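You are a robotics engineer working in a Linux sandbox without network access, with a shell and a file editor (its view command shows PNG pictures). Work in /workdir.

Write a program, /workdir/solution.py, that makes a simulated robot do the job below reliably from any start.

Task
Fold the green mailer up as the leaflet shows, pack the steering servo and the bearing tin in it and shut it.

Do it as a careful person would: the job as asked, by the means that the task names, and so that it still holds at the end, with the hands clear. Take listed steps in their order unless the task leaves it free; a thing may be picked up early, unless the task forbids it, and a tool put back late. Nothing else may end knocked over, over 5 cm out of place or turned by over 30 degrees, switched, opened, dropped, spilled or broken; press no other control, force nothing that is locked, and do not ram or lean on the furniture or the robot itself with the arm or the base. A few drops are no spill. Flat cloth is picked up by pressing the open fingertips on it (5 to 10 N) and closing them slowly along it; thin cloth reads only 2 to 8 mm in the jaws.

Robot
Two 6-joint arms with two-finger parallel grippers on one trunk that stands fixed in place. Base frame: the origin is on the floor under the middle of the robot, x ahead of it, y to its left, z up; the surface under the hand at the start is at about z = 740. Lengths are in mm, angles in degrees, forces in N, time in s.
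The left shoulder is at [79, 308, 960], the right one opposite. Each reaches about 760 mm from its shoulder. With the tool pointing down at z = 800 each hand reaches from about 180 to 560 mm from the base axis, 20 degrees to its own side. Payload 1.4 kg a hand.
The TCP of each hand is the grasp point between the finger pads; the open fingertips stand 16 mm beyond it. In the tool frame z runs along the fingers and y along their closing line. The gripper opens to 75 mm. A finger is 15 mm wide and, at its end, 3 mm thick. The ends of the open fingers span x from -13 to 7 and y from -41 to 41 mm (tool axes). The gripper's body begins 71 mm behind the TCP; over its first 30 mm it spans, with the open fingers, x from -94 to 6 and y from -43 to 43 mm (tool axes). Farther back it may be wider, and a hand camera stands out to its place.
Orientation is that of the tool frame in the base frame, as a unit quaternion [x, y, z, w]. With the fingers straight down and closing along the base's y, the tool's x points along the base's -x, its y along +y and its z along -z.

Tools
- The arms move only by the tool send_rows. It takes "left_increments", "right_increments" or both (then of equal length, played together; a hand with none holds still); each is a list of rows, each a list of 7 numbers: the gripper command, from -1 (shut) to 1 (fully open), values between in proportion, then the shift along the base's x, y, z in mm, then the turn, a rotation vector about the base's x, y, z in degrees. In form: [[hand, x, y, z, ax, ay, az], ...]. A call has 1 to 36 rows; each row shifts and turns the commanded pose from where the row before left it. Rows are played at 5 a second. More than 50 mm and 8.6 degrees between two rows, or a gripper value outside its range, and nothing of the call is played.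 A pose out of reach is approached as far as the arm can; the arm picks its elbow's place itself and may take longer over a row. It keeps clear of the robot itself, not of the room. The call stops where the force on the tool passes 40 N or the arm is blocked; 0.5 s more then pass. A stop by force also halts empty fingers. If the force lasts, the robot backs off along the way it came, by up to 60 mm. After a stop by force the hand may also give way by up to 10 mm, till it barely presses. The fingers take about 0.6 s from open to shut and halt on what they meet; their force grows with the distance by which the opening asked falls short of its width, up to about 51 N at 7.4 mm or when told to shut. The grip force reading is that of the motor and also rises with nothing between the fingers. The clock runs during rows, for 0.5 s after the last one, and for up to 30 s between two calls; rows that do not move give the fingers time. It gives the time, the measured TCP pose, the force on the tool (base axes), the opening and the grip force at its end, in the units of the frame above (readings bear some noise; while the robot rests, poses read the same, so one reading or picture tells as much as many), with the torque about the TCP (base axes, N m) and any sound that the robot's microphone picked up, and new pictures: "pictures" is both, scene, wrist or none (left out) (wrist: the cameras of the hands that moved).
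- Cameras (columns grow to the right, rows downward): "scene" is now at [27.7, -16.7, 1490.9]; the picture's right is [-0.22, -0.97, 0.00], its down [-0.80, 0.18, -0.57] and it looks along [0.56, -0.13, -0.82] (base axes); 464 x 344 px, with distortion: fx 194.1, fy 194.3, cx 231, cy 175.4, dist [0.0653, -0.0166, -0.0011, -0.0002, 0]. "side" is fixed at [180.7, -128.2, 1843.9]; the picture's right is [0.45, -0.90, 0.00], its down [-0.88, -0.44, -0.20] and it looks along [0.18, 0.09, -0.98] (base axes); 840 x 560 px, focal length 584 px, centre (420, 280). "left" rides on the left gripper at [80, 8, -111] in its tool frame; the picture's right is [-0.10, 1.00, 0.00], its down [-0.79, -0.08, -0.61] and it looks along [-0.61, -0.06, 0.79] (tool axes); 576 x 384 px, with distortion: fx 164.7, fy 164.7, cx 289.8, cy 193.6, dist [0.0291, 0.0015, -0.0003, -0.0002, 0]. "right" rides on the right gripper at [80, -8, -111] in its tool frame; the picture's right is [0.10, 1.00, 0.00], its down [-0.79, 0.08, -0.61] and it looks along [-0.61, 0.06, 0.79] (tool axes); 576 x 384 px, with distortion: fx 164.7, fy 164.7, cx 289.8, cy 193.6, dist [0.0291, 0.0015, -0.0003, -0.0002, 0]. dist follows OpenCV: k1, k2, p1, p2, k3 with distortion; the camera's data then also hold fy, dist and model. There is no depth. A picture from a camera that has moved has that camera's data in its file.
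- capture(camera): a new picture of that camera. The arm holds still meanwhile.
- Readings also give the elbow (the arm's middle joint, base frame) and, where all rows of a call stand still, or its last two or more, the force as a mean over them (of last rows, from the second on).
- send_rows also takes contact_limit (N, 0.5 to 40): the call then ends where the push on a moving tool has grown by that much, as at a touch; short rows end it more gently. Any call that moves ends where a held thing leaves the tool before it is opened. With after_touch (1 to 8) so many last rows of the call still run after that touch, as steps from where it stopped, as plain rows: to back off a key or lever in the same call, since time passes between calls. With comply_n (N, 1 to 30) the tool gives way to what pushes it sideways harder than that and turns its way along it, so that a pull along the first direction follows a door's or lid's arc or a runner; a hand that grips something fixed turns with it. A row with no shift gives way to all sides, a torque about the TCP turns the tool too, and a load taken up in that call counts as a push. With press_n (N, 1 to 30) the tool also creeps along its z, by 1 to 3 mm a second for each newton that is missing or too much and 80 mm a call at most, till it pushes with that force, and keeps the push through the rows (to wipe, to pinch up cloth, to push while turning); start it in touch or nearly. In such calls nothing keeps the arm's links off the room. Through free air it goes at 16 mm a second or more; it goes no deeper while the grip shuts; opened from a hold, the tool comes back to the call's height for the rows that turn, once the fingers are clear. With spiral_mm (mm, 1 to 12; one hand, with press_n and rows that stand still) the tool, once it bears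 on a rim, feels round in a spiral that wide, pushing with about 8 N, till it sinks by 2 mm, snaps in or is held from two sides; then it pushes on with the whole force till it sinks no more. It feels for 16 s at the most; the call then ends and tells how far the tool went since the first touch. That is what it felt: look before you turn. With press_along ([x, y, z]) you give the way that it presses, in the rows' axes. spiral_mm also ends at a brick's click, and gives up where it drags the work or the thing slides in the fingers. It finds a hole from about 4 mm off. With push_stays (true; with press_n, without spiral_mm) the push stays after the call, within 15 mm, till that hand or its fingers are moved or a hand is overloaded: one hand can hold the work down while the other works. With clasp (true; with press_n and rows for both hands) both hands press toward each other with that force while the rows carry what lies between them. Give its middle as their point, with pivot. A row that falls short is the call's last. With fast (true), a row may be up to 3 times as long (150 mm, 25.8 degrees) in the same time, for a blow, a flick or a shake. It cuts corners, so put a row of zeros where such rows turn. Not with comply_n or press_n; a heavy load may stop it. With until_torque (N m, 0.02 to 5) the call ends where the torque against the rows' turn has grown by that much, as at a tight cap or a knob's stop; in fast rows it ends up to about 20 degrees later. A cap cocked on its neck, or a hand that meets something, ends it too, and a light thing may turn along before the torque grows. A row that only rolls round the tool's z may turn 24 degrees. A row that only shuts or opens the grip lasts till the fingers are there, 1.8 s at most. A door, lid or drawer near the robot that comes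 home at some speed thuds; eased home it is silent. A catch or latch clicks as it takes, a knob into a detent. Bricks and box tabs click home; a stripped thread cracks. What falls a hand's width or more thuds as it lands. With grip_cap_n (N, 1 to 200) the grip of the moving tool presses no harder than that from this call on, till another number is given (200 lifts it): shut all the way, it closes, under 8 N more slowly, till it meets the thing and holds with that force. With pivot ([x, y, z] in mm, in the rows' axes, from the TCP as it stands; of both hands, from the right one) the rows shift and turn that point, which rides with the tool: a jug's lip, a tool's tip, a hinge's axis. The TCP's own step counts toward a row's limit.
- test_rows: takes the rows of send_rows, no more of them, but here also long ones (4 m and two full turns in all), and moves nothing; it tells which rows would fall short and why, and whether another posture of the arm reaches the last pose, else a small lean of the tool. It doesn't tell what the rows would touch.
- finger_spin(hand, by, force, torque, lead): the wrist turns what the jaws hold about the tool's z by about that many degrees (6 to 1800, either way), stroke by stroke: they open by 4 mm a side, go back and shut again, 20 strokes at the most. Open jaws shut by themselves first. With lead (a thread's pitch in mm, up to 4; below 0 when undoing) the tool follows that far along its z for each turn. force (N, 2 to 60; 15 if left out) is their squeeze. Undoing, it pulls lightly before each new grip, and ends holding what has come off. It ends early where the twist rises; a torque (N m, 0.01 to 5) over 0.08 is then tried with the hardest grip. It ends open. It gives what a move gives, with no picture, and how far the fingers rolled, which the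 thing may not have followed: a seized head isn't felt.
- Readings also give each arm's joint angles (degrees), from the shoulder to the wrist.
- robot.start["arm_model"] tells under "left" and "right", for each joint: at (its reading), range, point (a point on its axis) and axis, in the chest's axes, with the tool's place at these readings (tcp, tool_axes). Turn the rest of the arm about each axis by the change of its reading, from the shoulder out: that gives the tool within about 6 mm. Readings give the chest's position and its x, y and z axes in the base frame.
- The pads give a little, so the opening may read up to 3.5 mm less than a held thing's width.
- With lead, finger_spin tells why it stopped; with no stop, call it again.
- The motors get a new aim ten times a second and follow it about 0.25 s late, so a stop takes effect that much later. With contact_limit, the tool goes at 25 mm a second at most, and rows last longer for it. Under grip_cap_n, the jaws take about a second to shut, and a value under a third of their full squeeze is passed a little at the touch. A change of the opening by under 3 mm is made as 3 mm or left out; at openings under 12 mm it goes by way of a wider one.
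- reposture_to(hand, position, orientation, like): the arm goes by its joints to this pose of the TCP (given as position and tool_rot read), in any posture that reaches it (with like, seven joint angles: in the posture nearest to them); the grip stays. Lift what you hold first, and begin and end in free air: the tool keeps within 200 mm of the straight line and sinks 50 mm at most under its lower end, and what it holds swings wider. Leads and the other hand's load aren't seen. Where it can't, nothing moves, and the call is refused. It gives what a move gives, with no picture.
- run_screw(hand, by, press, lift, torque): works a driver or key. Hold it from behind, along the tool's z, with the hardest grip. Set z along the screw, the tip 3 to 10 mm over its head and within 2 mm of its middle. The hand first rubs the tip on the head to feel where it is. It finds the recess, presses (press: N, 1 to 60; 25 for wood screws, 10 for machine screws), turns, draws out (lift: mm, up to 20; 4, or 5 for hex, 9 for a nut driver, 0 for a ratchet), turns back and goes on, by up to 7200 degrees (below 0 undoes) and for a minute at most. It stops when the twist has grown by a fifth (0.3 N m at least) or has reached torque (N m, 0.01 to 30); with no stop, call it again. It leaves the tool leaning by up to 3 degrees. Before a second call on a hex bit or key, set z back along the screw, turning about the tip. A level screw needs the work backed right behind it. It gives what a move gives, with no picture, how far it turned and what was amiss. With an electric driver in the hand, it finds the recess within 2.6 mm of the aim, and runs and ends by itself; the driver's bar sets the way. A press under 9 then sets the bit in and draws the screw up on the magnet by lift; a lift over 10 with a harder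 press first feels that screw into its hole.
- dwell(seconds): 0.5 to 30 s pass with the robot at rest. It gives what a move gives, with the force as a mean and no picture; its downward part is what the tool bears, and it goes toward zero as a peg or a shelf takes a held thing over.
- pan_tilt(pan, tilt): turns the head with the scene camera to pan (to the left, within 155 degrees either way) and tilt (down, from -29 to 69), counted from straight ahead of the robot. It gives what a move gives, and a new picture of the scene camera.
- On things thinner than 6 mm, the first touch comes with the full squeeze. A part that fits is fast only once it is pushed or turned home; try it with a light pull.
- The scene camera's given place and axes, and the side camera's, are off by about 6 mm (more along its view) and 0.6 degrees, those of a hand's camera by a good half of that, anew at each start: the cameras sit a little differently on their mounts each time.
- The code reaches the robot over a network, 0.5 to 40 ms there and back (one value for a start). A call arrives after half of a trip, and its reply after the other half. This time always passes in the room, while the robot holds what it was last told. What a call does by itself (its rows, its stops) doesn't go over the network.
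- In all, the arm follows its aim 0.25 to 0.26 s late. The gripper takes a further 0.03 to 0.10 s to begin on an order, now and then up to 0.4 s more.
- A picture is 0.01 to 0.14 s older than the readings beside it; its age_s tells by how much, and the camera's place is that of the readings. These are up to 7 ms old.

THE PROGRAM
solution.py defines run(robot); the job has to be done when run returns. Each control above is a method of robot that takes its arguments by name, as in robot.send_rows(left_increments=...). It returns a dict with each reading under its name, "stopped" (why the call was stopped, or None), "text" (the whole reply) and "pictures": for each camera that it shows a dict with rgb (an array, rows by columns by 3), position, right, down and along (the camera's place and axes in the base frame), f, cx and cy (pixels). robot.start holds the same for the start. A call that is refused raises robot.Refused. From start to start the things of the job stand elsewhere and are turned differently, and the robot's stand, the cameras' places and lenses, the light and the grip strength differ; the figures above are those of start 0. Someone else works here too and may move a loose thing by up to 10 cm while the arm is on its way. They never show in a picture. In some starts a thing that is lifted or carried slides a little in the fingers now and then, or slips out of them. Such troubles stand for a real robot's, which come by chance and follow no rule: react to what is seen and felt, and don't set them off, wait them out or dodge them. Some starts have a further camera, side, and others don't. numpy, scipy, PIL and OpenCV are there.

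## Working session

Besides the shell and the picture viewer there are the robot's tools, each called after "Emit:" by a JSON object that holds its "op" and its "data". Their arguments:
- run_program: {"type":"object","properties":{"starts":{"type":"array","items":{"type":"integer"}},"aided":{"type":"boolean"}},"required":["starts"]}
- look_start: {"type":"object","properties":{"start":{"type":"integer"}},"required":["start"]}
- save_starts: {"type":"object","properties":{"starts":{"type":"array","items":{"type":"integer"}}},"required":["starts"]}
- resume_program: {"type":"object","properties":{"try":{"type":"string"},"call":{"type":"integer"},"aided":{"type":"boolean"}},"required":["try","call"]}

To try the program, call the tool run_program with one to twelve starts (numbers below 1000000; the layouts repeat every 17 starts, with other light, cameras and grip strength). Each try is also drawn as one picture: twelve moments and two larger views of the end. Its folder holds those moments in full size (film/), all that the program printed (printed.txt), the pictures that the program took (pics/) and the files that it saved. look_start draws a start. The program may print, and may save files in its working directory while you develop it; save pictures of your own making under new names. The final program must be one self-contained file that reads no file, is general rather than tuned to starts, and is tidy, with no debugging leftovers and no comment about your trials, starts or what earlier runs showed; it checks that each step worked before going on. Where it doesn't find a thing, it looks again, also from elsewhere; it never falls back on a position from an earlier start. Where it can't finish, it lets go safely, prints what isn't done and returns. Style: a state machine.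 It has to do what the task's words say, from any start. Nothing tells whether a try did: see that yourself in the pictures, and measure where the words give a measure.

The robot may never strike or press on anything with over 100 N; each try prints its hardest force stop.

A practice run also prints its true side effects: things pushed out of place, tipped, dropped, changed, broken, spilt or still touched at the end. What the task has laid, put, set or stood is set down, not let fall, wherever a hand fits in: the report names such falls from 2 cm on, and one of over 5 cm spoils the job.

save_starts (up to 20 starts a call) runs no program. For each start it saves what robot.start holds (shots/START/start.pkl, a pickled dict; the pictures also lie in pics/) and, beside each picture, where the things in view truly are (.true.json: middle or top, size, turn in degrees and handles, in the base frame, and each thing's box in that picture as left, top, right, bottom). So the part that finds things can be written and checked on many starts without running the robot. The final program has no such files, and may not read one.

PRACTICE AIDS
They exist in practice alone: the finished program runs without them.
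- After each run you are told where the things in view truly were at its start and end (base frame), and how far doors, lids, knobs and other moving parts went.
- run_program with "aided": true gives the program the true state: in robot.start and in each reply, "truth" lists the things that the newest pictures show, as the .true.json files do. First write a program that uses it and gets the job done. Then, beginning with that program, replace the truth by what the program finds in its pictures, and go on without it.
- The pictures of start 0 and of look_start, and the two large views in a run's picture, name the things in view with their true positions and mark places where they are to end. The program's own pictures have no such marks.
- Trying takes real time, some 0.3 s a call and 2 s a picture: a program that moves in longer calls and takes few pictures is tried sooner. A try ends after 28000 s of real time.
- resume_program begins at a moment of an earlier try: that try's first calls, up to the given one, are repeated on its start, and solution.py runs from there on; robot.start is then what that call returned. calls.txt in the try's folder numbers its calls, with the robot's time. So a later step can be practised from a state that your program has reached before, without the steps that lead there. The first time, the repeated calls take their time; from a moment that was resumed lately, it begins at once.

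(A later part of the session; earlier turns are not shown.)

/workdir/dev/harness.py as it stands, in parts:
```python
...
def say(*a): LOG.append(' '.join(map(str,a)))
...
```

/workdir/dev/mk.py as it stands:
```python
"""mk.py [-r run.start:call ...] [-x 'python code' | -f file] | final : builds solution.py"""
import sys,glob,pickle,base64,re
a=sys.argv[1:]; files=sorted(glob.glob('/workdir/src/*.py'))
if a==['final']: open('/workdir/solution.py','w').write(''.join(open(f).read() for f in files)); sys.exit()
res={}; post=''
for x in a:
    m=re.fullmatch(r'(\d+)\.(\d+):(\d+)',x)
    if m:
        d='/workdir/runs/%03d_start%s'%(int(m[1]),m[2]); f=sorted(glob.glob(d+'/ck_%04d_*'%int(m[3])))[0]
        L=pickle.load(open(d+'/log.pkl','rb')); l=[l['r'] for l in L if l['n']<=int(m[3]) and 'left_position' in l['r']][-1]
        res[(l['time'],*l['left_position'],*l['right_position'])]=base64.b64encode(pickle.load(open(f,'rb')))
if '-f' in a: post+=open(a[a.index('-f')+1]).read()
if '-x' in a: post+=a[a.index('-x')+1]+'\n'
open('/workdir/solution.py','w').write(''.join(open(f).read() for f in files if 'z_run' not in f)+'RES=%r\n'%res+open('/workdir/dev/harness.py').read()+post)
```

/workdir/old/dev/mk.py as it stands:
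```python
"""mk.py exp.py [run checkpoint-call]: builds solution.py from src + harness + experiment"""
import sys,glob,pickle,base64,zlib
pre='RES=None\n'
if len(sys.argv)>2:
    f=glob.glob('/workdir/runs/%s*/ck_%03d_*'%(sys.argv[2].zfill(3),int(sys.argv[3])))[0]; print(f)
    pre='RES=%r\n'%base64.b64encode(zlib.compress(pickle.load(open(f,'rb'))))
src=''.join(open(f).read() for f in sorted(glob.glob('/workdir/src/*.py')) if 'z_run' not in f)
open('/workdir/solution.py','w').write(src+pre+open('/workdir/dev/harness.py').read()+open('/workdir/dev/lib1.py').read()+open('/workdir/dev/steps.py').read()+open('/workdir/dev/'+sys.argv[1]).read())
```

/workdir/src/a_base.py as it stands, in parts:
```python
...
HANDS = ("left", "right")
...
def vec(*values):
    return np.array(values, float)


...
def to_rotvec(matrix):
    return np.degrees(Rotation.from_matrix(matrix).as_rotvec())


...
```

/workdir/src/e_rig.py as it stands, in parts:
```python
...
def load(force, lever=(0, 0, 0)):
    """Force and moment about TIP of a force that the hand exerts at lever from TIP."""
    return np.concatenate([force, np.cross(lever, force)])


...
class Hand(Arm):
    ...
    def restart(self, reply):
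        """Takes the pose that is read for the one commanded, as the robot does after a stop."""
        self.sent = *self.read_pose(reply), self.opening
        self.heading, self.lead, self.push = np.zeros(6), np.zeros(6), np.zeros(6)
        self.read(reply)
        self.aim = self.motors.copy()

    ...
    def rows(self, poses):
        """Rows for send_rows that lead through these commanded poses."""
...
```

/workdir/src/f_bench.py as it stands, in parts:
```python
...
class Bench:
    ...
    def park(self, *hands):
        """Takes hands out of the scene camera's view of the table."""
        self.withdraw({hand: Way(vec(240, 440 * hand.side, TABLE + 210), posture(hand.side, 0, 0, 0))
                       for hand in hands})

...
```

```bash
cd /workdir; python3 - <<'E'
import pickle,numpy as np
L=pickle.load(open('runs/084_start1006/log.pkl','rb'))
for l in L:
    if l['n'] in (14,15,30,31,32,33,34): print(l['n'],l['name'],l['at'],l['rows'],{k:v for k,v in l['r'].items() if k in('stopped','left_position','left_wrist_force') or 'reach' in k or 'command' in k})
print(L[14]['r'].keys())
E
```

```text
14 send_rows learn>sight_blank>go_ 11 {'stopped': None, 'left_position': [235.0, 47.2, 831.0], 'left_wrist_force': [0.8, -2.9, 0.1], 'left hand out of reach, approached as far as the arm can': "row 9 (row 9: the arm would meet the robot's body; short by 3.0 mm and 2.0 degrees)"}
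15 send_rows recover>let_go 4 {'stopped': None, 'left_position': [237.6, 43.9, 832.4], 'left_wrist_force': [1.6, -2.4, 0.4]}
30 send_rows learn>sight_blank>go_ 11 {'stopped': None, 'left_position': [240.9, 48.3, 833.7], 'left_wrist_force': [1.3, -3.5, -0.1], 'left hand out of reach, approached as far as the arm can': "row 9 (row 9: the arm would meet the robot's body; short by 4.0 mm and 3.0 degrees)"}
31 send_rows recover>let_go 4 {'stopped': None, 'left_position': [243.3, 45.6, 835.1], 'left_wrist_force': [2.0, -2.7, -0.5]}
32 send_rows let_go>park>withdraw 23 {'stopped': None, 'left_position': [254.3, 50.6, 836.1], 'left_wrist_force': [-1.0, 1.3, 0.5], 'left hand out of reach, approached as far as the arm can': "row 2 (row 2: the arm would meet the robot's body; short by 27.0 mm and 0.0 degrees)"}
33 send_rows recover>let_go 4 {'stopped': None, 'left_position': [254.9, 49.6, 836.6], 'left_wrist_force': [-1.1, 1.6, 1.3]}
34 send_rows let_go>park>withdraw 24 {'stopped': None, 'left_position': [255.1, 49.3, 836.7], 'left_wrist_force': [-1.2, 1.7, 0.4], 'left hand out of reach, approached as far as the arm can': "row 2 (row 2: the arm would meet the robot's body; short by 36.0 mm and 1.0 degrees)"}
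dict_keys(['stopped', 'time', 'left_position', 'left_tool_rot', 'left_wrist_force', 'left_wrist_torque', 'left_gripper_width', 'left_grasp_force', 'left_joint angles', 'left_elbow', 'left hand out of reach, approached as far as the arm can', 'right_position', 'right_tool_rot', 'right_wrist_force', 'right_wrist_torque', 'right_gripper_width', 'right_grasp_force', 'right_joint angles', 'right_elbow', "left joints allow a turn about the tool's z of", 'chest position', 'chest axes', 'head pan, tilt', 'truth'])
```

View /workdir/runs/083_start1001/film.png

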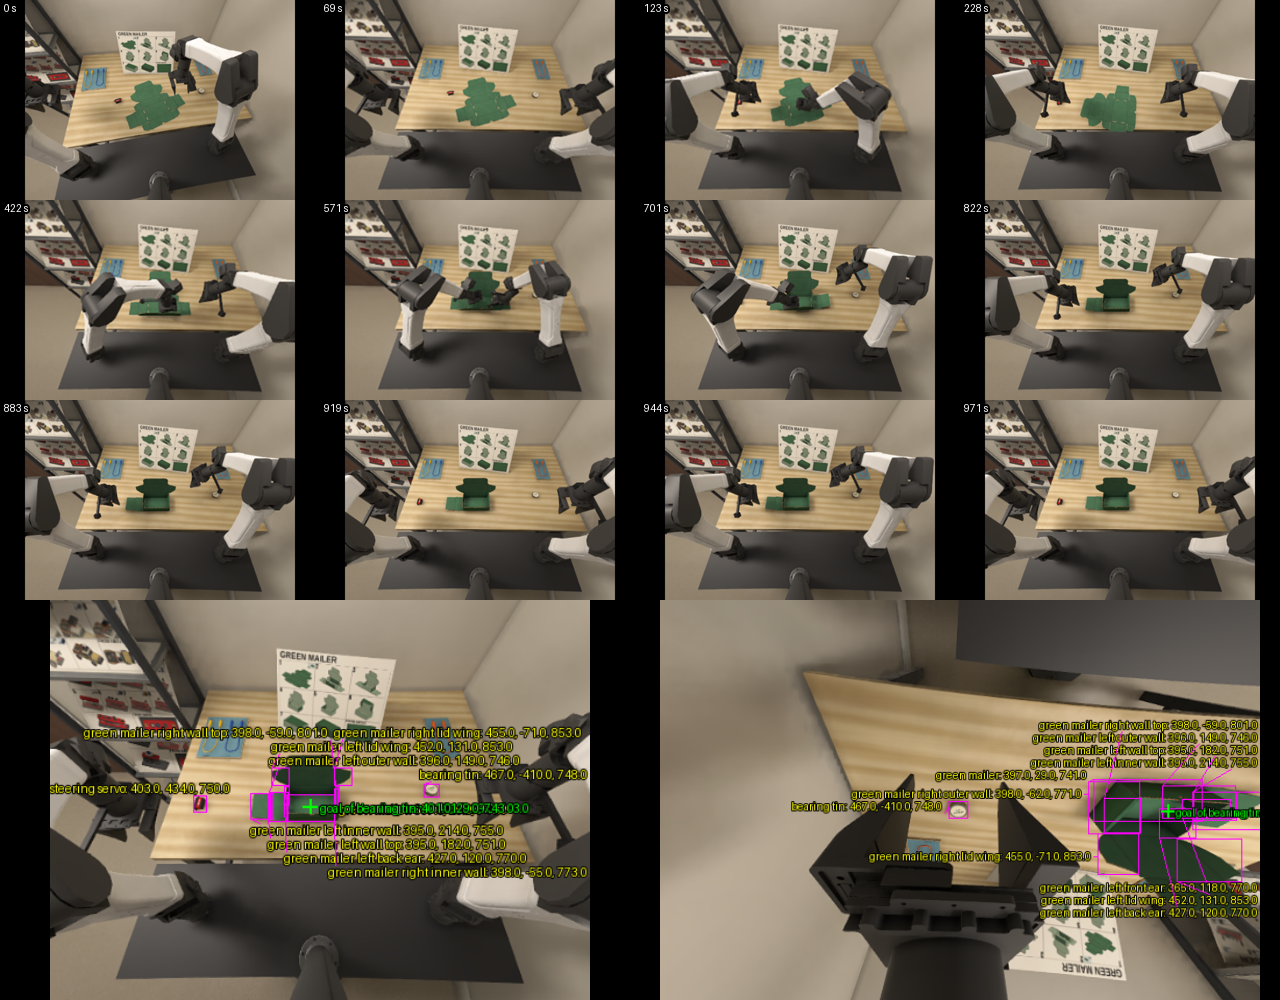

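```bash
cd /workdir; sed -n '335,410p' runs/083_start1001/calls.txt | tr '\n' ';'; echo; ls runs/083_start1001/pics | grep json | tail -62 | head -40 | tr '\n' ' '; python3 - <<'E'
import json,glob
for f in sorted(glob.glob('/workdir/runs/083_start1001/pics/*_left.json'))[-22:]:
    j=json.load(open(f)); print(f[-13:],j['position'],j['along'])
E
```

```text
335 721.4 s send_rows;336 725.3 s send_rows;337 728.1 s send_rows;338 730.6 s send_rows;339 733.3 s send_rows;340 735.9 s send_rows;341 738.6 s send_rows;342 740.7 s send_rows;343 743.3 s send_rows;344 746.0 s send_rows;345 748.1 s send_rows;346 750.7 s send_rows;347 752.8 s send_rows;348 754.7 s send_rows;349 757.1 s send_rows;350 762.5 s send_rows;351 762.5 s capture;352 762.5 s capture;353 762.5 s capture;354 765.8 s send_rows;355 765.8 s capture;356 767.6 s send_rows;357 768.4 s send_rows;358 769.3 s send_rows;359 770.2 s send_rows;360 771.2 s send_rows;361 772.9 s send_rows;362 776.5 s send_rows;363 778.2 s send_rows;364 778.9 s send_rows;365 779.9 s send_rows;366 780.8 s send_rows;367 781.7 s send_rows;368 784.6 s send_rows;369 788.9 s send_rows;370 790.5 s send_rows;371 797.1 s send_rows;372 797.1 s capture;373 801.4 s send_rows;374 801.4 s capture;375 801.4 s capture;376 801.5 s capture;377 807.4 s send_rows;378 807.5 s capture;379 809.2 s send_rows;380 810.0 s send_rows;381 811.3 s send_rows;382 817.4 s send_rows;383 817.4 s capture;384 821.7 s send_rows;385 821.7 s capture;386 821.7 s capture;387 821.8 s capture;388 827.7 s send_rows;389 827.7 s capture;390 829.5 s send_rows;391 830.2 s send_rows;392 831.6 s send_rows;393 837.6 s send_rows;394 837.7 s capture;395 841.9 s send_rows;396 841.9 s capture;397 842.0 s capture;398 842.0 s capture;399 848.1 s send_rows;400 848.1 s capture;401 849.9 s send_rows;402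 850.7 s send_rows;403 852.0 s send_rows;404 858.1 s send_rows;405 858.1 s capture;406 862.4 s send_rows;407 862.4 s capture;408 862.4 s capture;409 862.4 s capture;410 868.4 s send_rows;
283_scene.json 284_left.json 285_right.json 287_left.json 315_scene.json 316_left.json 317_right.json 319_right.json 343_scene.json 344_left.json 345_right.json 347_right.json 368_scene.json 369_right.json 393_scene.json 394_left.json 395_right.json 397_left.json 414_scene.json 416_scene.json 417_left.json 418_right.json 420_left.json 425_scene.json 427_scene.json 428_left.json 429_right.json 431_left.json 436_scene.json 438_scene.json 439_left.json 440_right.json 442_left.json 447_scene.json 449_scene.json 450_left.json 451_right.json 453_left.json 458_scene.json 460_scene.json 287_left.json [386.4, 161.1, 884.4] [0.0761, -0.9472, -0.3112]
316_left.json [265.7, 281.9, 961.1] [0.7581, -0.3318, -0.5614]
344_left.json [266.7, 279.8, 962.1] [0.7594, -0.3332, -0.5588]
394_left.json [270.9, 288.3, 960.9] [0.7591, -0.3297, -0.5612]
397_left.json [254.7, 173.3, 891.8] [0.8681, -0.2572, -0.4245]
417_left.json [228.9, 301.3, 936.4] [0.7511, -0.1817, -0.6347]
420_left.json [281.5, 133.1, 919.9] [0.1101, -0.7365, -0.6675]
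428_left.json [227.3, 304.0, 937.4] [0.7531, -0.1786, -0.6332]
431_left.json [284.5, 137.4, 917.4] [0.1018, -0.7377, -0.6674]
439_left.json [232.4, 304.3, 938.5] [0.753, -0.1792, -0.6332]
442_left.json [282.2, 135.4, 918.2] [0.1098, -0.7375, -0.6664]
450_left.json [231.8, 298.6, 938.7] [0.7504, -0.185, -0.6346]
453_left.json [282.9, 137.0, 916.8] [0.1033, -0.7368, -0.6682]
461_left.json [229.8, 302.4, 939.7] [0.7531, -0.1816, -0.6324]
464_left.json [287.8, 134.6, 917.6] [0.1071, -0.7374, -0.667]
472_left.json [236.7, 301.1, 941.5] [0.7505, -0.1817, -0.6355]
475_left.json [292.7, 137.9, 916.4] [0.1083, -0.7354, -0.6689]
483_left.json [238.6, 304.8, 937.8] [0.753, -0.1807, -0.6328]
486_left.json [290.0, 136.9, 915.3] [0.1058, -0.7383, -0.6661]
494_left.json [235.7, 305.5, 936.7] [0.7505, -0.1856, -0.6343]
497_left.json [294.6, 137.2, 914.6] [0.1059, -0.7365, -0.6681]
505_left.json [241.6, 303.8, 936.0] [0.7515, -0.1791, -0.6349]
```

```bash
cd /workdir
cat > tmp/x86.py <<'E'
def experiment(job):
    r=job.rig.robot; job.park(*job.hands)
    Z=[1,0,0,0,0,0,0]
    def pose(rep): return ' '.join('%s %s %s'%(h,vec(*rep[h+'_position']),to_rotvec(Rotation.from_quat(rep[h+'_tool_rot']).as_matrix()@np.diag([-1,1,-1]))) for h in HANDS)
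    def both(l,rr): return r.send_rows(left_increments=l,right_increments=rr)
    def ref(tag):
        a=[[1,20,20,20,3,3,3]]*2+[Z]+[[1,-20,-20,-20,-3,-3,-3]]*2+[Z]*3
        rep=both(a,a); say(tag,pose(rep)); return rep
    r0=ref('ref0'); ref('ref0b')
    t=r.test_rows(left_increments=[Z]); say('TEST0',t['text'],list(t))
    L=[[1,0,-40,0,0,0,0]]*14; R=[[1,0,40,0,0,0,0]]*14
    t=r.test_rows(left_increments=L,right_increments=R); say('TEST1',t['text'],{k:v for k,v in t.items() if k not in('text','truth')})
    rep=both(L,R); say('SHORT',pose(rep),{k:v for k,v in rep.items() if 'reach' in k})
    say(rep['text'][:1500])
    k=int(re.search(r'row (\d+)',[v for k,v in rep.items() if 'out of reach' in k][0])[1])
    rep=both([Z]*3,[Z]*3); say('still',pose(rep))
    both([[1,0,40,0,0,0,0]]*k,[[1,0,-40,0,0,0,0]]*k); r1=ref('ref1')
    for h in HANDS:
        rep=r.reposture_to(hand=h,position=[240,440*(1 if h=='left' else -1),966],orientation=[0,1,0,0]); say('repost',pose(rep)); 
    say(rep['text'][:600])
    ref('ref2')
    # into the body
    L=[[1,0,-40,0,0,0,0]]*8+[[1,0,0,-30,0,0,0]]*3+[[1,-30,0,0,0,3,0]]*6
    t=r.test_rows(left_increments=L); say('TEST2',t['text'])
    for h in HANDS:
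        rep=r.reposture_to(hand=h,position=[240,440*(1 if h=='left' else -1),966],orientation=[0,1,0,0]); say('repost',pose(rep)); 
    ref('ref3')
E
python3 dev/mk.py -f tmp/x86.py
```

```text
(no output)
```

Emit:
{"op": "run_program", "data": {"starts": [1006], "aided": true}}

```text
start 1006: the program ran to its end; ended at 10 s after 6 calls; force stops 0; side effects: none; picture: runs/087_start1006/film.png
truly, at the start (base frame, mm): green mailer middle [306.0, 51.0, 741.0], turned -63.0 degrees; steering servo middle [428.0, 345.0, 750.0], turned -89.0 degrees; green mailer inside top [310.0, 52.0, 743.0], turned -63.0 degrees; bearing tin middle [385.0, -256.0, 748.0], turned -71.0 degrees; green mailer left back ear middle [328.0, 187.0, 741.0], turned to 0.0 degrees (shut 90.0, open 0.0); green mailer left lid wing middle [407.0, 217.0, 741.0], turned to 0.0 degrees (shut 90.0, open 0.0); green mailer left wall top middle [235.0, 187.0, 741.0], turned to 0.0 degrees (shut 90.0, open 0.0); green mailer left inner wall middle [221.0, 215.0, 741.0], turned to 0.0 degrees (shut 90.0, open 0.0); green mailer left outer wall middle [251.0, 157.0, 741.0], turned to -0.0 degrees (shut 90.0, open 0.0); green mailer right front ear middle [285.0, -86.0, 741.0], turned to -0.0 degrees (shut 90.0, open 0.0); green mailer back wall middle [380.0, 89.0, 741.0], turned to -0.0 degrees (shut 90.0, open 0.0); green mailer right wall top middle [377.0, -86.0, 741.0], turned to 0.0 degrees (shut 90.0, open 0.0); green mailer right outer wall middle [362.0, -56.0, 741.0], turned to -0.0 degrees (shut 90.0, open 0.0); green mailer right inner wall middle [392.0, -114.0, 741.0], turned to 0.0 degrees (shut 90.0, open 0.0); green mailer lid middle [453.0, 127.0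, 741.0], turned to -0.0 degrees (shut 90.0, open 0.0); green mailer left front ear middle [182.0, 111.0, 741.0], turned to -0.0 degrees (shut 90.0, open 0.0)
truly, at the end (base frame, mm): green mailer middle [306.0, 51.0, 741.0], turned -63.0 degrees; steering servo middle [428.0, 345.0, 750.0], turned -89.0 degrees; green mailer inside top [310.0, 52.0, 743.0], turned -63.0 degrees; bearing tin middle [385.0, -256.0, 748.0], turned -71.0 degrees; green mailer left outer wall middle [251.0, 157.0, 741.0], turned to -0.0 degrees (shut 90.0, open 0.0); green mailer left wall top middle [235.0, 187.0, 741.0], turned to 0.0 degrees (shut 90.0, open 0.0); green mailer left front ear middle [182.0, 111.0, 741.0], turned to -0.0 degrees (shut 90.0, open 0.0); green mailer left inner wall middle [221.0, 215.0, 741.0], turned to 0.0 degrees (shut 90.0, open 0.0); green mailer right front ear middle [285.0, -86.0, 741.0], turned to -0.0 degrees (shut 90.0, open 0.0); green mailer left back ear middle [328.0, 187.0, 741.0], turned to 0.0 degrees (shut 90.0, open 0.0); green mailer front wall middle [232.0, 12.0, 741.0], turned to 0.0 degrees (shut 90.0, open 0.0); green mailer right wall top middle [377.0, -86.0, 741.0], turned to 0.0 degrees (shut 90.0, open 0.0); green mailer right outer wall middle [362.0, -56.0, 741.0], turned to -0.0 degrees (shut 90.0, open 0.0); green mailer right inner wall middle [392.0, -114.0, 741.0], turned to 0.0 degrees (shut 90.0, open 0.0); green mailer back wall middle [380.0, 89.0, 741.0], turned to -0.0 degrees (shut 90.0, open 0.0); green mailer left lid wing middle [407.0, 217.0, 741.0], turned to 0.0 degrees (shut 90.0, open 0.0)
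truly, parts that move: green mailer left back ear turns from 90 (shut) to 0 (open) degrees: 0 at the start, 0 to 0 on the way, 0 at the end; green mailer left lid wing turns from 90 (shut) to 0 (open) degrees: 0 at the start, 0 to 0 on the way, 0 at the end; green mailer left wall top turns from 90 (shut) to 0 (open) degrees: 0 at the start, 0 to 0 on the way, 0 at the end; green mailer left inner wall turns from 90 (shut) to 0 (open) degrees: 0 at the start, 0 to 0 on the way, 0 at the end; green mailer left outer wall turns from 90 (shut) to 0 (open) degrees: -0 at the start, -0 to -0 on the way, -0 at the end; green mailer right front ear turns from 90 (shut) to 0 (open) degrees: -0 at the start, -0 to -0 on the way, -0 at the end; green mailer back wall turns from 90 (shut) to 0 (open) degrees: -0 at the start, -0 to -0 on the way, -0 at the end; green mailer right wall top turns from 90 (shut) to 0 (open) degrees: 0 at the start, 0 to 0 on the way, 0 at the end
                        ~~~~~~~~~~^^^^^
  File "solution.py", line 2149, in experiment
    k=int(re.search(r'row (\d+)',[v for k,v in rep.items() if 'out of reach' in k][0])[1])
                                 ~~~~~~~~~~~~~~~~~~~~~~~~~~~~~~~~~~~~~~~~~~~~~~~~~^^^
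IndexError: list index out of range
```

```bash
cd /workdir; cat runs/086_start1006/log.txt | cut -c1-900
```

```text
cat: runs/086_start1006/log.txt: No such file or directory
```

```bash
cd /workdir; cat runs/087_start1006/log.txt | cut -c1-1200
```

```text
ref0 left [235.  437.  967.7] [-0.3  0.7  0.2] right [ 239.5 -443.1  966.5] [-0.8 -0.3  0. ]
ref0b left [234.  437.8 968.4] [-0.5  0.6  0.1] right [ 237.6 -441.6  966.6] [-0.6 -0.3  0.1]
TEST0 every row is in reach ['stopped', 'text', 'every row is in reach', 'truth', 'pictures']
TEST1 left hand would fall short: row 14 (row 14: joint 4 at its end (1 is at the shoulder); short by 29.0 mm and 0.0 degrees; no clear posture reaches the last pose from here; it does with the tool turned by [-15.0, 0.0, 0.0] degrees about the base axes)
right hand would fall short: row 14 (row 14: joint 4 at its end (1 is at the shoulder); short by 39.0 mm and 0.0 degrees; no clear posture reaches the last pose from here; it does with the tool turned by [11.0, 11.0, 0.0] degrees about the base axes) {'stopped': None, 'left hand would fall short': 'row 14 (row 14: joint 4 at its end (1 is at the shoulder); short by 29.0 mm and 0.0 degrees; no clear posture reaches the last pose from here; it does with the tool turned by [-15.0, 0.0, 0.0] degrees about the base axes)', 'right hand would fall short': 'row 14 (row 14: joint 4 at its end (1 is at the shoulder); short by 39.0 mm and 0.0 degrees; no clear posture reaches the last pose from here; it does with the tool turned by [11.0, 11.0, 0.0] degrees about the base axes)', 'pictures': {}}
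    6 experiment>both in row 10 (left hand): the arm was blocked (arm near the other arm); the
SHORT left [229.7 143.8 967.2] [-0.9  0.8 -1.9] right [ 234.7 -152.6  964.2] [-1.1 -0.1  1.9] {}
time: 10.3
left_position: [229.7, 143.8, 967.2]
left_tool_rot: [0.017, 1.0, -0.008, -0.007]
left_wrist_force: [2.0, -0.1, 1.0]
left_wrist_torque: [-0.12, 0.0, 0.08]
left_gripper_width: 75.0
left_grasp_force: 0.0
left_joint angles: [35.7, -1.1, 0.0, 108.8, 72.5, 88.8, 33.8]
left_elbow: [72.1, 291.1, 1224.2]
right_position: [234.7, -152.6, 964.2]
right_tool_rot: [-0.017, 1.0, -0.01, 0.001]
right_wrist_force: [2.1, 0.8, 1.5]
right_wrist_torque: [0.13, -0.01, -0.07]
right_gripper_width: 75.0
right_grasp_force: 0.1
right_joint angles: [34.9, -1.0, 0.0, 109.2, 72.3, 91.0, 32.9]
right_elbow: [73.0, -291.0, 1223.9]
left joints allow a turn about the tool's z of: [160.0, -90.0]
right joints allow a turn about the tool's z of: [90.0, -160.0]
chest position: [-0.1, -0.1, 959.9]
chest axes: [[1.0, 0.0, 0.0], [0.0, 1.0, 0.0], [0.0, 0.0, 1.0]]
head pan, tilt: [9.1, 65.3]
stops so far: 1
stopped in row 10 (left hand): the arm was blocked (arm near the other arm); the commanded pose is now the measured one
Traceback (most recent call last):
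  File "solution.py", line 2126, in run
    if 'experiment' in globals(): experiment(job)
                                  ~~~~~~~~~~^^^^^
  File "solution.py", line 2149, in experiment
    k=int(re.search(r'row (\d+)',[v for k,v in rep.items() if 'out of reach' in k][0])[1])
                                 ~~~~~~~~~~~~~~~~~~~~~~~~~~~~~~~~~~~~~~~~~~~~~~~~~^^^
IndexError: list index out of range
```

```bash
cd /workdir; cat > tmp/x86.py <<'E'
def experiment(job):
    r=job.rig.robot; job.park(*job.hands)
    Z=[1,0,0,0,0,0,0]
    def pose(rep): return ' '.join('%s %s %s'%(h,vec(*rep[h+'_position']),to_rotvec(Rotation.from_quat(rep[h+'_tool_rot']).as_matrix()@np.diag([-1,1,-1]))) for h in HANDS)
    def both(l,rr): return r.send_rows(left_increments=l,right_increments=rr)
    def ref(tag):
        a=[[1,20,20,20,3,3,3]]*2+[Z]+[[1,-20,-20,-20,-3,-3,-3]]*2+[Z]*3
        rep=both(a,a); say(tag,pose(rep)); return rep
    def neg(rows): return [[1,*[-x for x in w[1:]]] for w in rows[::-1]]
    def trial(tag,L,R,preL=None,preR=None):
        if preL: both(preL,preR)
        t=r.test_rows(left_increments=L,right_increments=R); say(tag,'TEST',t['text'])
        rep=both(L,R); sh={k:v for k,v in rep.items() if 'reach' in k}; say(tag,pose(rep),sh,rep['stopped'],rep['time'])
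        if sh:
            k=int(re.search(r'row (\d+)',list(sh.values())[0])[1])
        else: k=int(re.search(r'row (\d+)',rep['stopped'])[1]) if rep['stopped'] else len(L)
        rep=both([Z]*3,[Z]*3); say('still',pose(rep))
        both(neg(L[:k]),neg(R[:k]))
        if preL: both(neg(preL),neg(preR))
        ref(tag+' after undoing %d rows'%k)
    def repost():
        for h in HANDS:
            rep=r.reposture_to(hand=h,position=[240,440*(1 if h=='left' else -1),966],orientation=[0,1,0,0]); say('repost',pose(rep),rep['time'])
        ref('ref after repost'); return rep
    ref('ref0'); rep=repost(); say(rep['text'][-300:])
    trial('arm',[[1,0,-40,0,0,0,0]]*12,[[1,0,0,5,0,0,0]]*12,[[1,10,0,0,0,0,0]]*8,[[1,10,40,0,0,0,0]]*8)
    repost()
    trial('body',[[1,-40,0,0,0,0,0]]*6,[[1,0,0,15,0,0,0]]*6,[[1,10,-40,-12,0,0,0]]*9,[Z]*9)
    repost()
    trial('far',[[1,45,0,0,0,2,0]]*14,[[1,0,0,5,0,0,0]]*14)
    repost()
E
python3 dev/mk.py -f tmp/x86.py
```

```text
(no output)
```

Emit:
{"op": "run_program", "data": {"starts": [1006]}}

```text
start 1006: the program ran to its end; ended at 50 s after 33 calls; force stops 0; side effects: none; picture: runs/088_start1006/film.png
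truly, at the start (base frame, mm): green mailer middle [306.0, 51.0, 741.0], turned -63.0 degrees; steering servo middle [428.0, 345.0, 750.0], turned -89.0 degrees; green mailer inside top [310.0, 52.0, 743.0], turned -63.0 degrees; bearing tin middle [385.0, -256.0, 748.0], turned -71.0 degrees; green mailer left back ear middle [328.0, 187.0, 741.0], turned to 0.0 degrees (shut 90.0, open 0.0); green mailer left lid wing middle [407.0, 217.0, 741.0], turned to 0.0 degrees (shut 90.0, open 0.0); green mailer left wall top middle [235.0, 187.0, 741.0], turned to 0.0 degrees (shut 90.0, open 0.0); green mailer left inner wall middle [221.0, 215.0, 741.0], turned to 0.0 degrees (shut 90.0, open 0.0); green mailer left outer wall middle [251.0, 157.0, 741.0], turned to -0.0 degrees (shut 90.0, open 0.0); green mailer right front ear middle [285.0, -86.0, 741.0], turned to -0.0 degrees (shut 90.0, open 0.0); green mailer back wall middle [380.0, 89.0, 741.0], turned to -0.0 degrees (shut 90.0, open 0.0); green mailer right wall top middle [377.0, -86.0, 741.0], turned to 0.0 degrees (shut 90.0, open 0.0); green mailer right outer wall middle [362.0, -56.0, 741.0], turned to -0.0 degrees (shut 90.0, open 0.0); green mailer right inner wall middle [392.0, -114.0, 741.0], turned to 0.0 degrees (shut 90.0, open 0.0); green mailer lid middle [453.0, 127.0, 741.0], turned to -0.0 degrees (shut 90.0, open 0.0); green mailer left front ear middle [182.0, 111.0, 741.0], turned to -0.0 degrees (shut 90.0, open 0.0)
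truly, at the end (base frame, mm): green mailer middle [306.0, 51.0, 741.0], turned -63.0 degrees; steering servo middle [428.0, 345.0, 750.0], turned -89.0 degrees; green mailer inside top [310.0, 52.0, 743.0], turned -63.0 degrees; bearing tin middle [385.0, -256.0, 748.0], turned -71.0 degrees; green mailer left inner wall middle [221.0, 215.0, 741.0], turned to 0.0 degrees (shut 90.0, open 0.0); green mailer left wall top middle [235.0, 187.0, 741.0], turned to 0.0 degrees (shut 90.0, open 0.0); green mailer left back ear middle [328.0, 187.0, 741.0], turned to 0.0 degrees (shut 90.0, open 0.0); green mailer left lid wing middle [407.0, 217.0, 741.0], turned to 0.0 degrees (shut 90.0, open 0.0); green mailer left outer wall middle [251.0, 157.0, 741.0], turned to -0.0 degrees (shut 90.0, open 0.0); green mailer left front ear middle [182.0, 111.0, 741.0], turned to -0.0 degrees (shut 90.0, open 0.0); green mailer right front ear middle [285.0, -86.0, 741.0], turned to -0.0 degrees (shut 90.0, open 0.0); green mailer right inner wall middle [392.0, -114.0, 741.0], turned to 0.0 degrees (shut 90.0, open 0.0); green mailer right wall top middle [377.0, -86.0, 741.0], turned to 0.0 degrees (shut 90.0, open 0.0); green mailer back wall middle [380.0, 89.0, 741.0], turned to -0.0 degrees (shut 90.0, open 0.0); green mailer lid middle [453.0, 127.0, 741.0], turned to -0.0 degrees (shut 90.0, open 0.0)
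truly, parts that move: green mailer left back ear turns from 90 (shut) to 0 (open) degrees: 0 at the start, 0 to 0 on the way, 0 at the end; green mailer left lid wing turns from 90 (shut) to 0 (open) degrees: 0 at the start, 0 to 0 on the way, 0 at the end; green mailer left wall top turns from 90 (shut) to 0 (open) degrees: 0 at the start, 0 to 0 on the way, 0 at the end; green mailer left inner wall turns from 90 (shut) to 0 (open) degrees: 0 at the start, 0 to 0 on the way, 0 at the end; green mailer left outer wall turns from 90 (shut) to 0 (open) degrees: -0 at the start, -0 to -0 on the way, -0 at the end; green mailer right front ear turns from 90 (shut) to 0 (open) degrees: -0 at the start, -0 to -0 on the way, -0 at the end; green mailer back wall turns from 90 (shut) to 0 (open) degrees: -0 at the start, -0 to -0 on the way, -0 at the end; green mailer right wall top turns from 90 (shut) to 0 (open) degrees: 0 at the start, 0 to 0 on the way, 0 at the end
ref after repost left [237.5 439.7 966.9] [0.3 0.6 0.6] right [ 242.  -435.1  964.3] [ 0.9  0.6 -0.1]
```

```bash
cd /workdir; cat runs/088_start1006/log.txt | cut -c1-700
```

```text
ref0 left [235.  436.6 966.6] [-0.5  0.6  0.3] right [ 239.1 -442.8  966.7] [-0.7 -0.3  0.2]
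repost left [235.3 436.9 966.3] [-0.3  0.7  0.2] right [ 239.1 -442.8  966.6] [-0.8 -0.3  0.2] 6.5
repost left [235.4 436.9 966.3] [-0.3  0.7  0.2] right [ 240.1 -441.3  966.3] [-0.6 -0.3  0.5] 7.2
ref after repost left [241.  441.4 966.9] [0.3 0.8 0.2] right [ 241.3 -436.6  964.3] [ 1.   0.5 -0.1]
que: [0.0, 0.03, 0.02]
right_gripper_width: 75.0
right_grasp_force: 0.1
right_joint angles: [-32.0, -2.0, 0.0, 109.6, 71.9, 90.3, -32.4]
right_elbow: [68.9, -306.1, 1223.9]
chest position: [-0.1, -0.1, 959.9]
chest axes: [[1.0, 0.0, 0.0], [0.0, 1.0, 0.0], [0.0, 0.0, 1.0]]
head pan, tilt: [9.1, 65.3]
arm TEST left hand would fall short: row 11, 12 (row 11: the arm would meet the other arm; short by 22.0 mm and 0.0 degrees; no clear posture reaches the last pose from here; it does with the tool turned by [-30.0, 0.0, 0.0] degrees about the base axes)
right hand would fall short: row 12 (row 12: joint 4 at its end (1 is at the shoulder); short by 5.0 mm and 0.0 degrees; no clear posture reaches the last pose from here; it does with the tool turned by [15.0, 0.0, 0.0] degrees about the base axes)
arm left [321.2  18.4 969. ] [-1.3 -0.7 -1.4] right [ 318.8 -121.  1020.7] [ 0.9 -0.5  0.2] {'left hand out of reach, approached as far as the arm can': 'row 11 (row 11: the arm would meet the other arm; short by 16.0 mm and 0.0 degrees)'} None 14.2
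still left [317.9  20.1 970.2] [-0.6  0.  -0.7] right [ 317.6 -121.7 1021. ] [ 0.7 -0.2  0.2]
arm after undoing 11 rows left [241.7 456.2 965.5] [0.3 0.8 0.2] right [ 242.3 -436.8  966. ] [ 0.9  0.3 -0.1]
repost left [241.1 445.3 966.4] [ 0.3  0.6 -0.6] right [ 242.4 -436.9  965.9] [ 0.9  0.3 -0.1] 23.0
repost left [240.6 444.4 965.9] [ 0.3  0.6 -0.3] right [ 242.2 -437.2  965.9] [0.9 0.3 0. ] 23.7
ref after repost left [241.  441.8 967.3] [0.3 0.9 0.6] right [ 243.3 -438.7  965.7] [ 0.7  0.5 -0.1]
body TEST left hand would fall short: row 5, 6 (row 5: the arm would meet the robot's body; short by 40.0 mm and 0.0 degrees; no clear posture reaches the last pose from here)
right hand would fall short: row 5, 6 (row 5: joint 4 at its end (1 is at the shoulder); short by 6.0 mm and 0.0 degrees; no clear posture reaches the last pose from here; it does with the tool turned by [-15.0, 0.0, 0.0] degrees about the base axes)
body left [170.7  80.1 857. ] [ 0.6  1.1 -0.8] right [ 242.8 -439.9 1028.8] [ 0.3 -0.2  0. ] {'left hand out of reach, approached as far as the arm can': "row 5 (row 5: the arm would meet the robot's body; short by 40.0 mm and 0.0 degrees)", 'right hand out of reach, approached as far as the arm can': 'row 5 (row 5: joint 4 at its end (1 is at the shoulder); short by 6.0 mm and 0.0 degrees)'} None 29.7
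still left [171.2  78.7 856.7] [ 0.3  0.9 -0.3] right [ 240.5 -438.5 1029.4] [0.7 0.3 0. ]
body after undoing 5 rows left [281.7 441.7 963.5] [0.5 0.8 0.5] right [ 243.3 -438.6  959.7] [0.7 0.5 0. ]
repost left [244.6 441.5 967.7] [ 0.7 -0.1  0.8] right [ 243.4 -438.7  959.6] [0.7 0.5 0. ] 37.6
repost left [243.5 441.8 967.3] [0.6 0.1 0.2] right [ 243.  -438.1  961.1] [0.6 0.2 0. ] 38.3
ref after repost left [239.2 438.9 967.5] [0.3 0.7 0.6] right [ 242.2 -436.6  964.6] [ 0.8  0.6 -0.2]
far TEST left hand would fall short: row 4, 5, 6, 7, 8, 9, 10, 11, 12, 13, 14 (row 4: joint 4 at its end (1 is at the shoulder); short by 31.0 mm and 1.0 degrees; no clear posture reaches the last pose from here)
far left [394.1 437.8 963.8] [-0.1  4.7 -0.8] right [ 240.8 -436.6  976.5] [ 0.9  0.8 -0.2] {'left hand out of reach, approached as far as the arm can': 'row 4 (row 4: joint 4 at its end (1 is at the shoulder); short by 29.0 mm and 1.0 degrees)'} None 41.7
still left [388.9 435.9 966.5] [-0.5  6.  -0.5] right [ 239.9 -436.2  977.3] [ 1.1  1.  -0.2]
far after undoing 4 rows left [212.4 442.8 966.7] [ 0.3 -0.6  0.2] right [ 242.1 -438.7  964.9] [ 0.9  0.6 -0.3]
repost left [234.6 439.1 964.2] [-0.2  0.3 -0.8] right [ 242.1 -438.8  964.9] [ 0.9  0.6 -0.3] 47.1
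repost left [235.1 438.5 964.3] [-0.2  0.3 -0.2] right [ 242.1 -438.6  964.9] [ 0.9  0.6 -0.3] 47.8
ref after repost left [237.5 439.7 966.9] [0.3 0.6 0.6] right [ 242.  -435.1  964.3] [ 0.9  0.6 -0.1]
```

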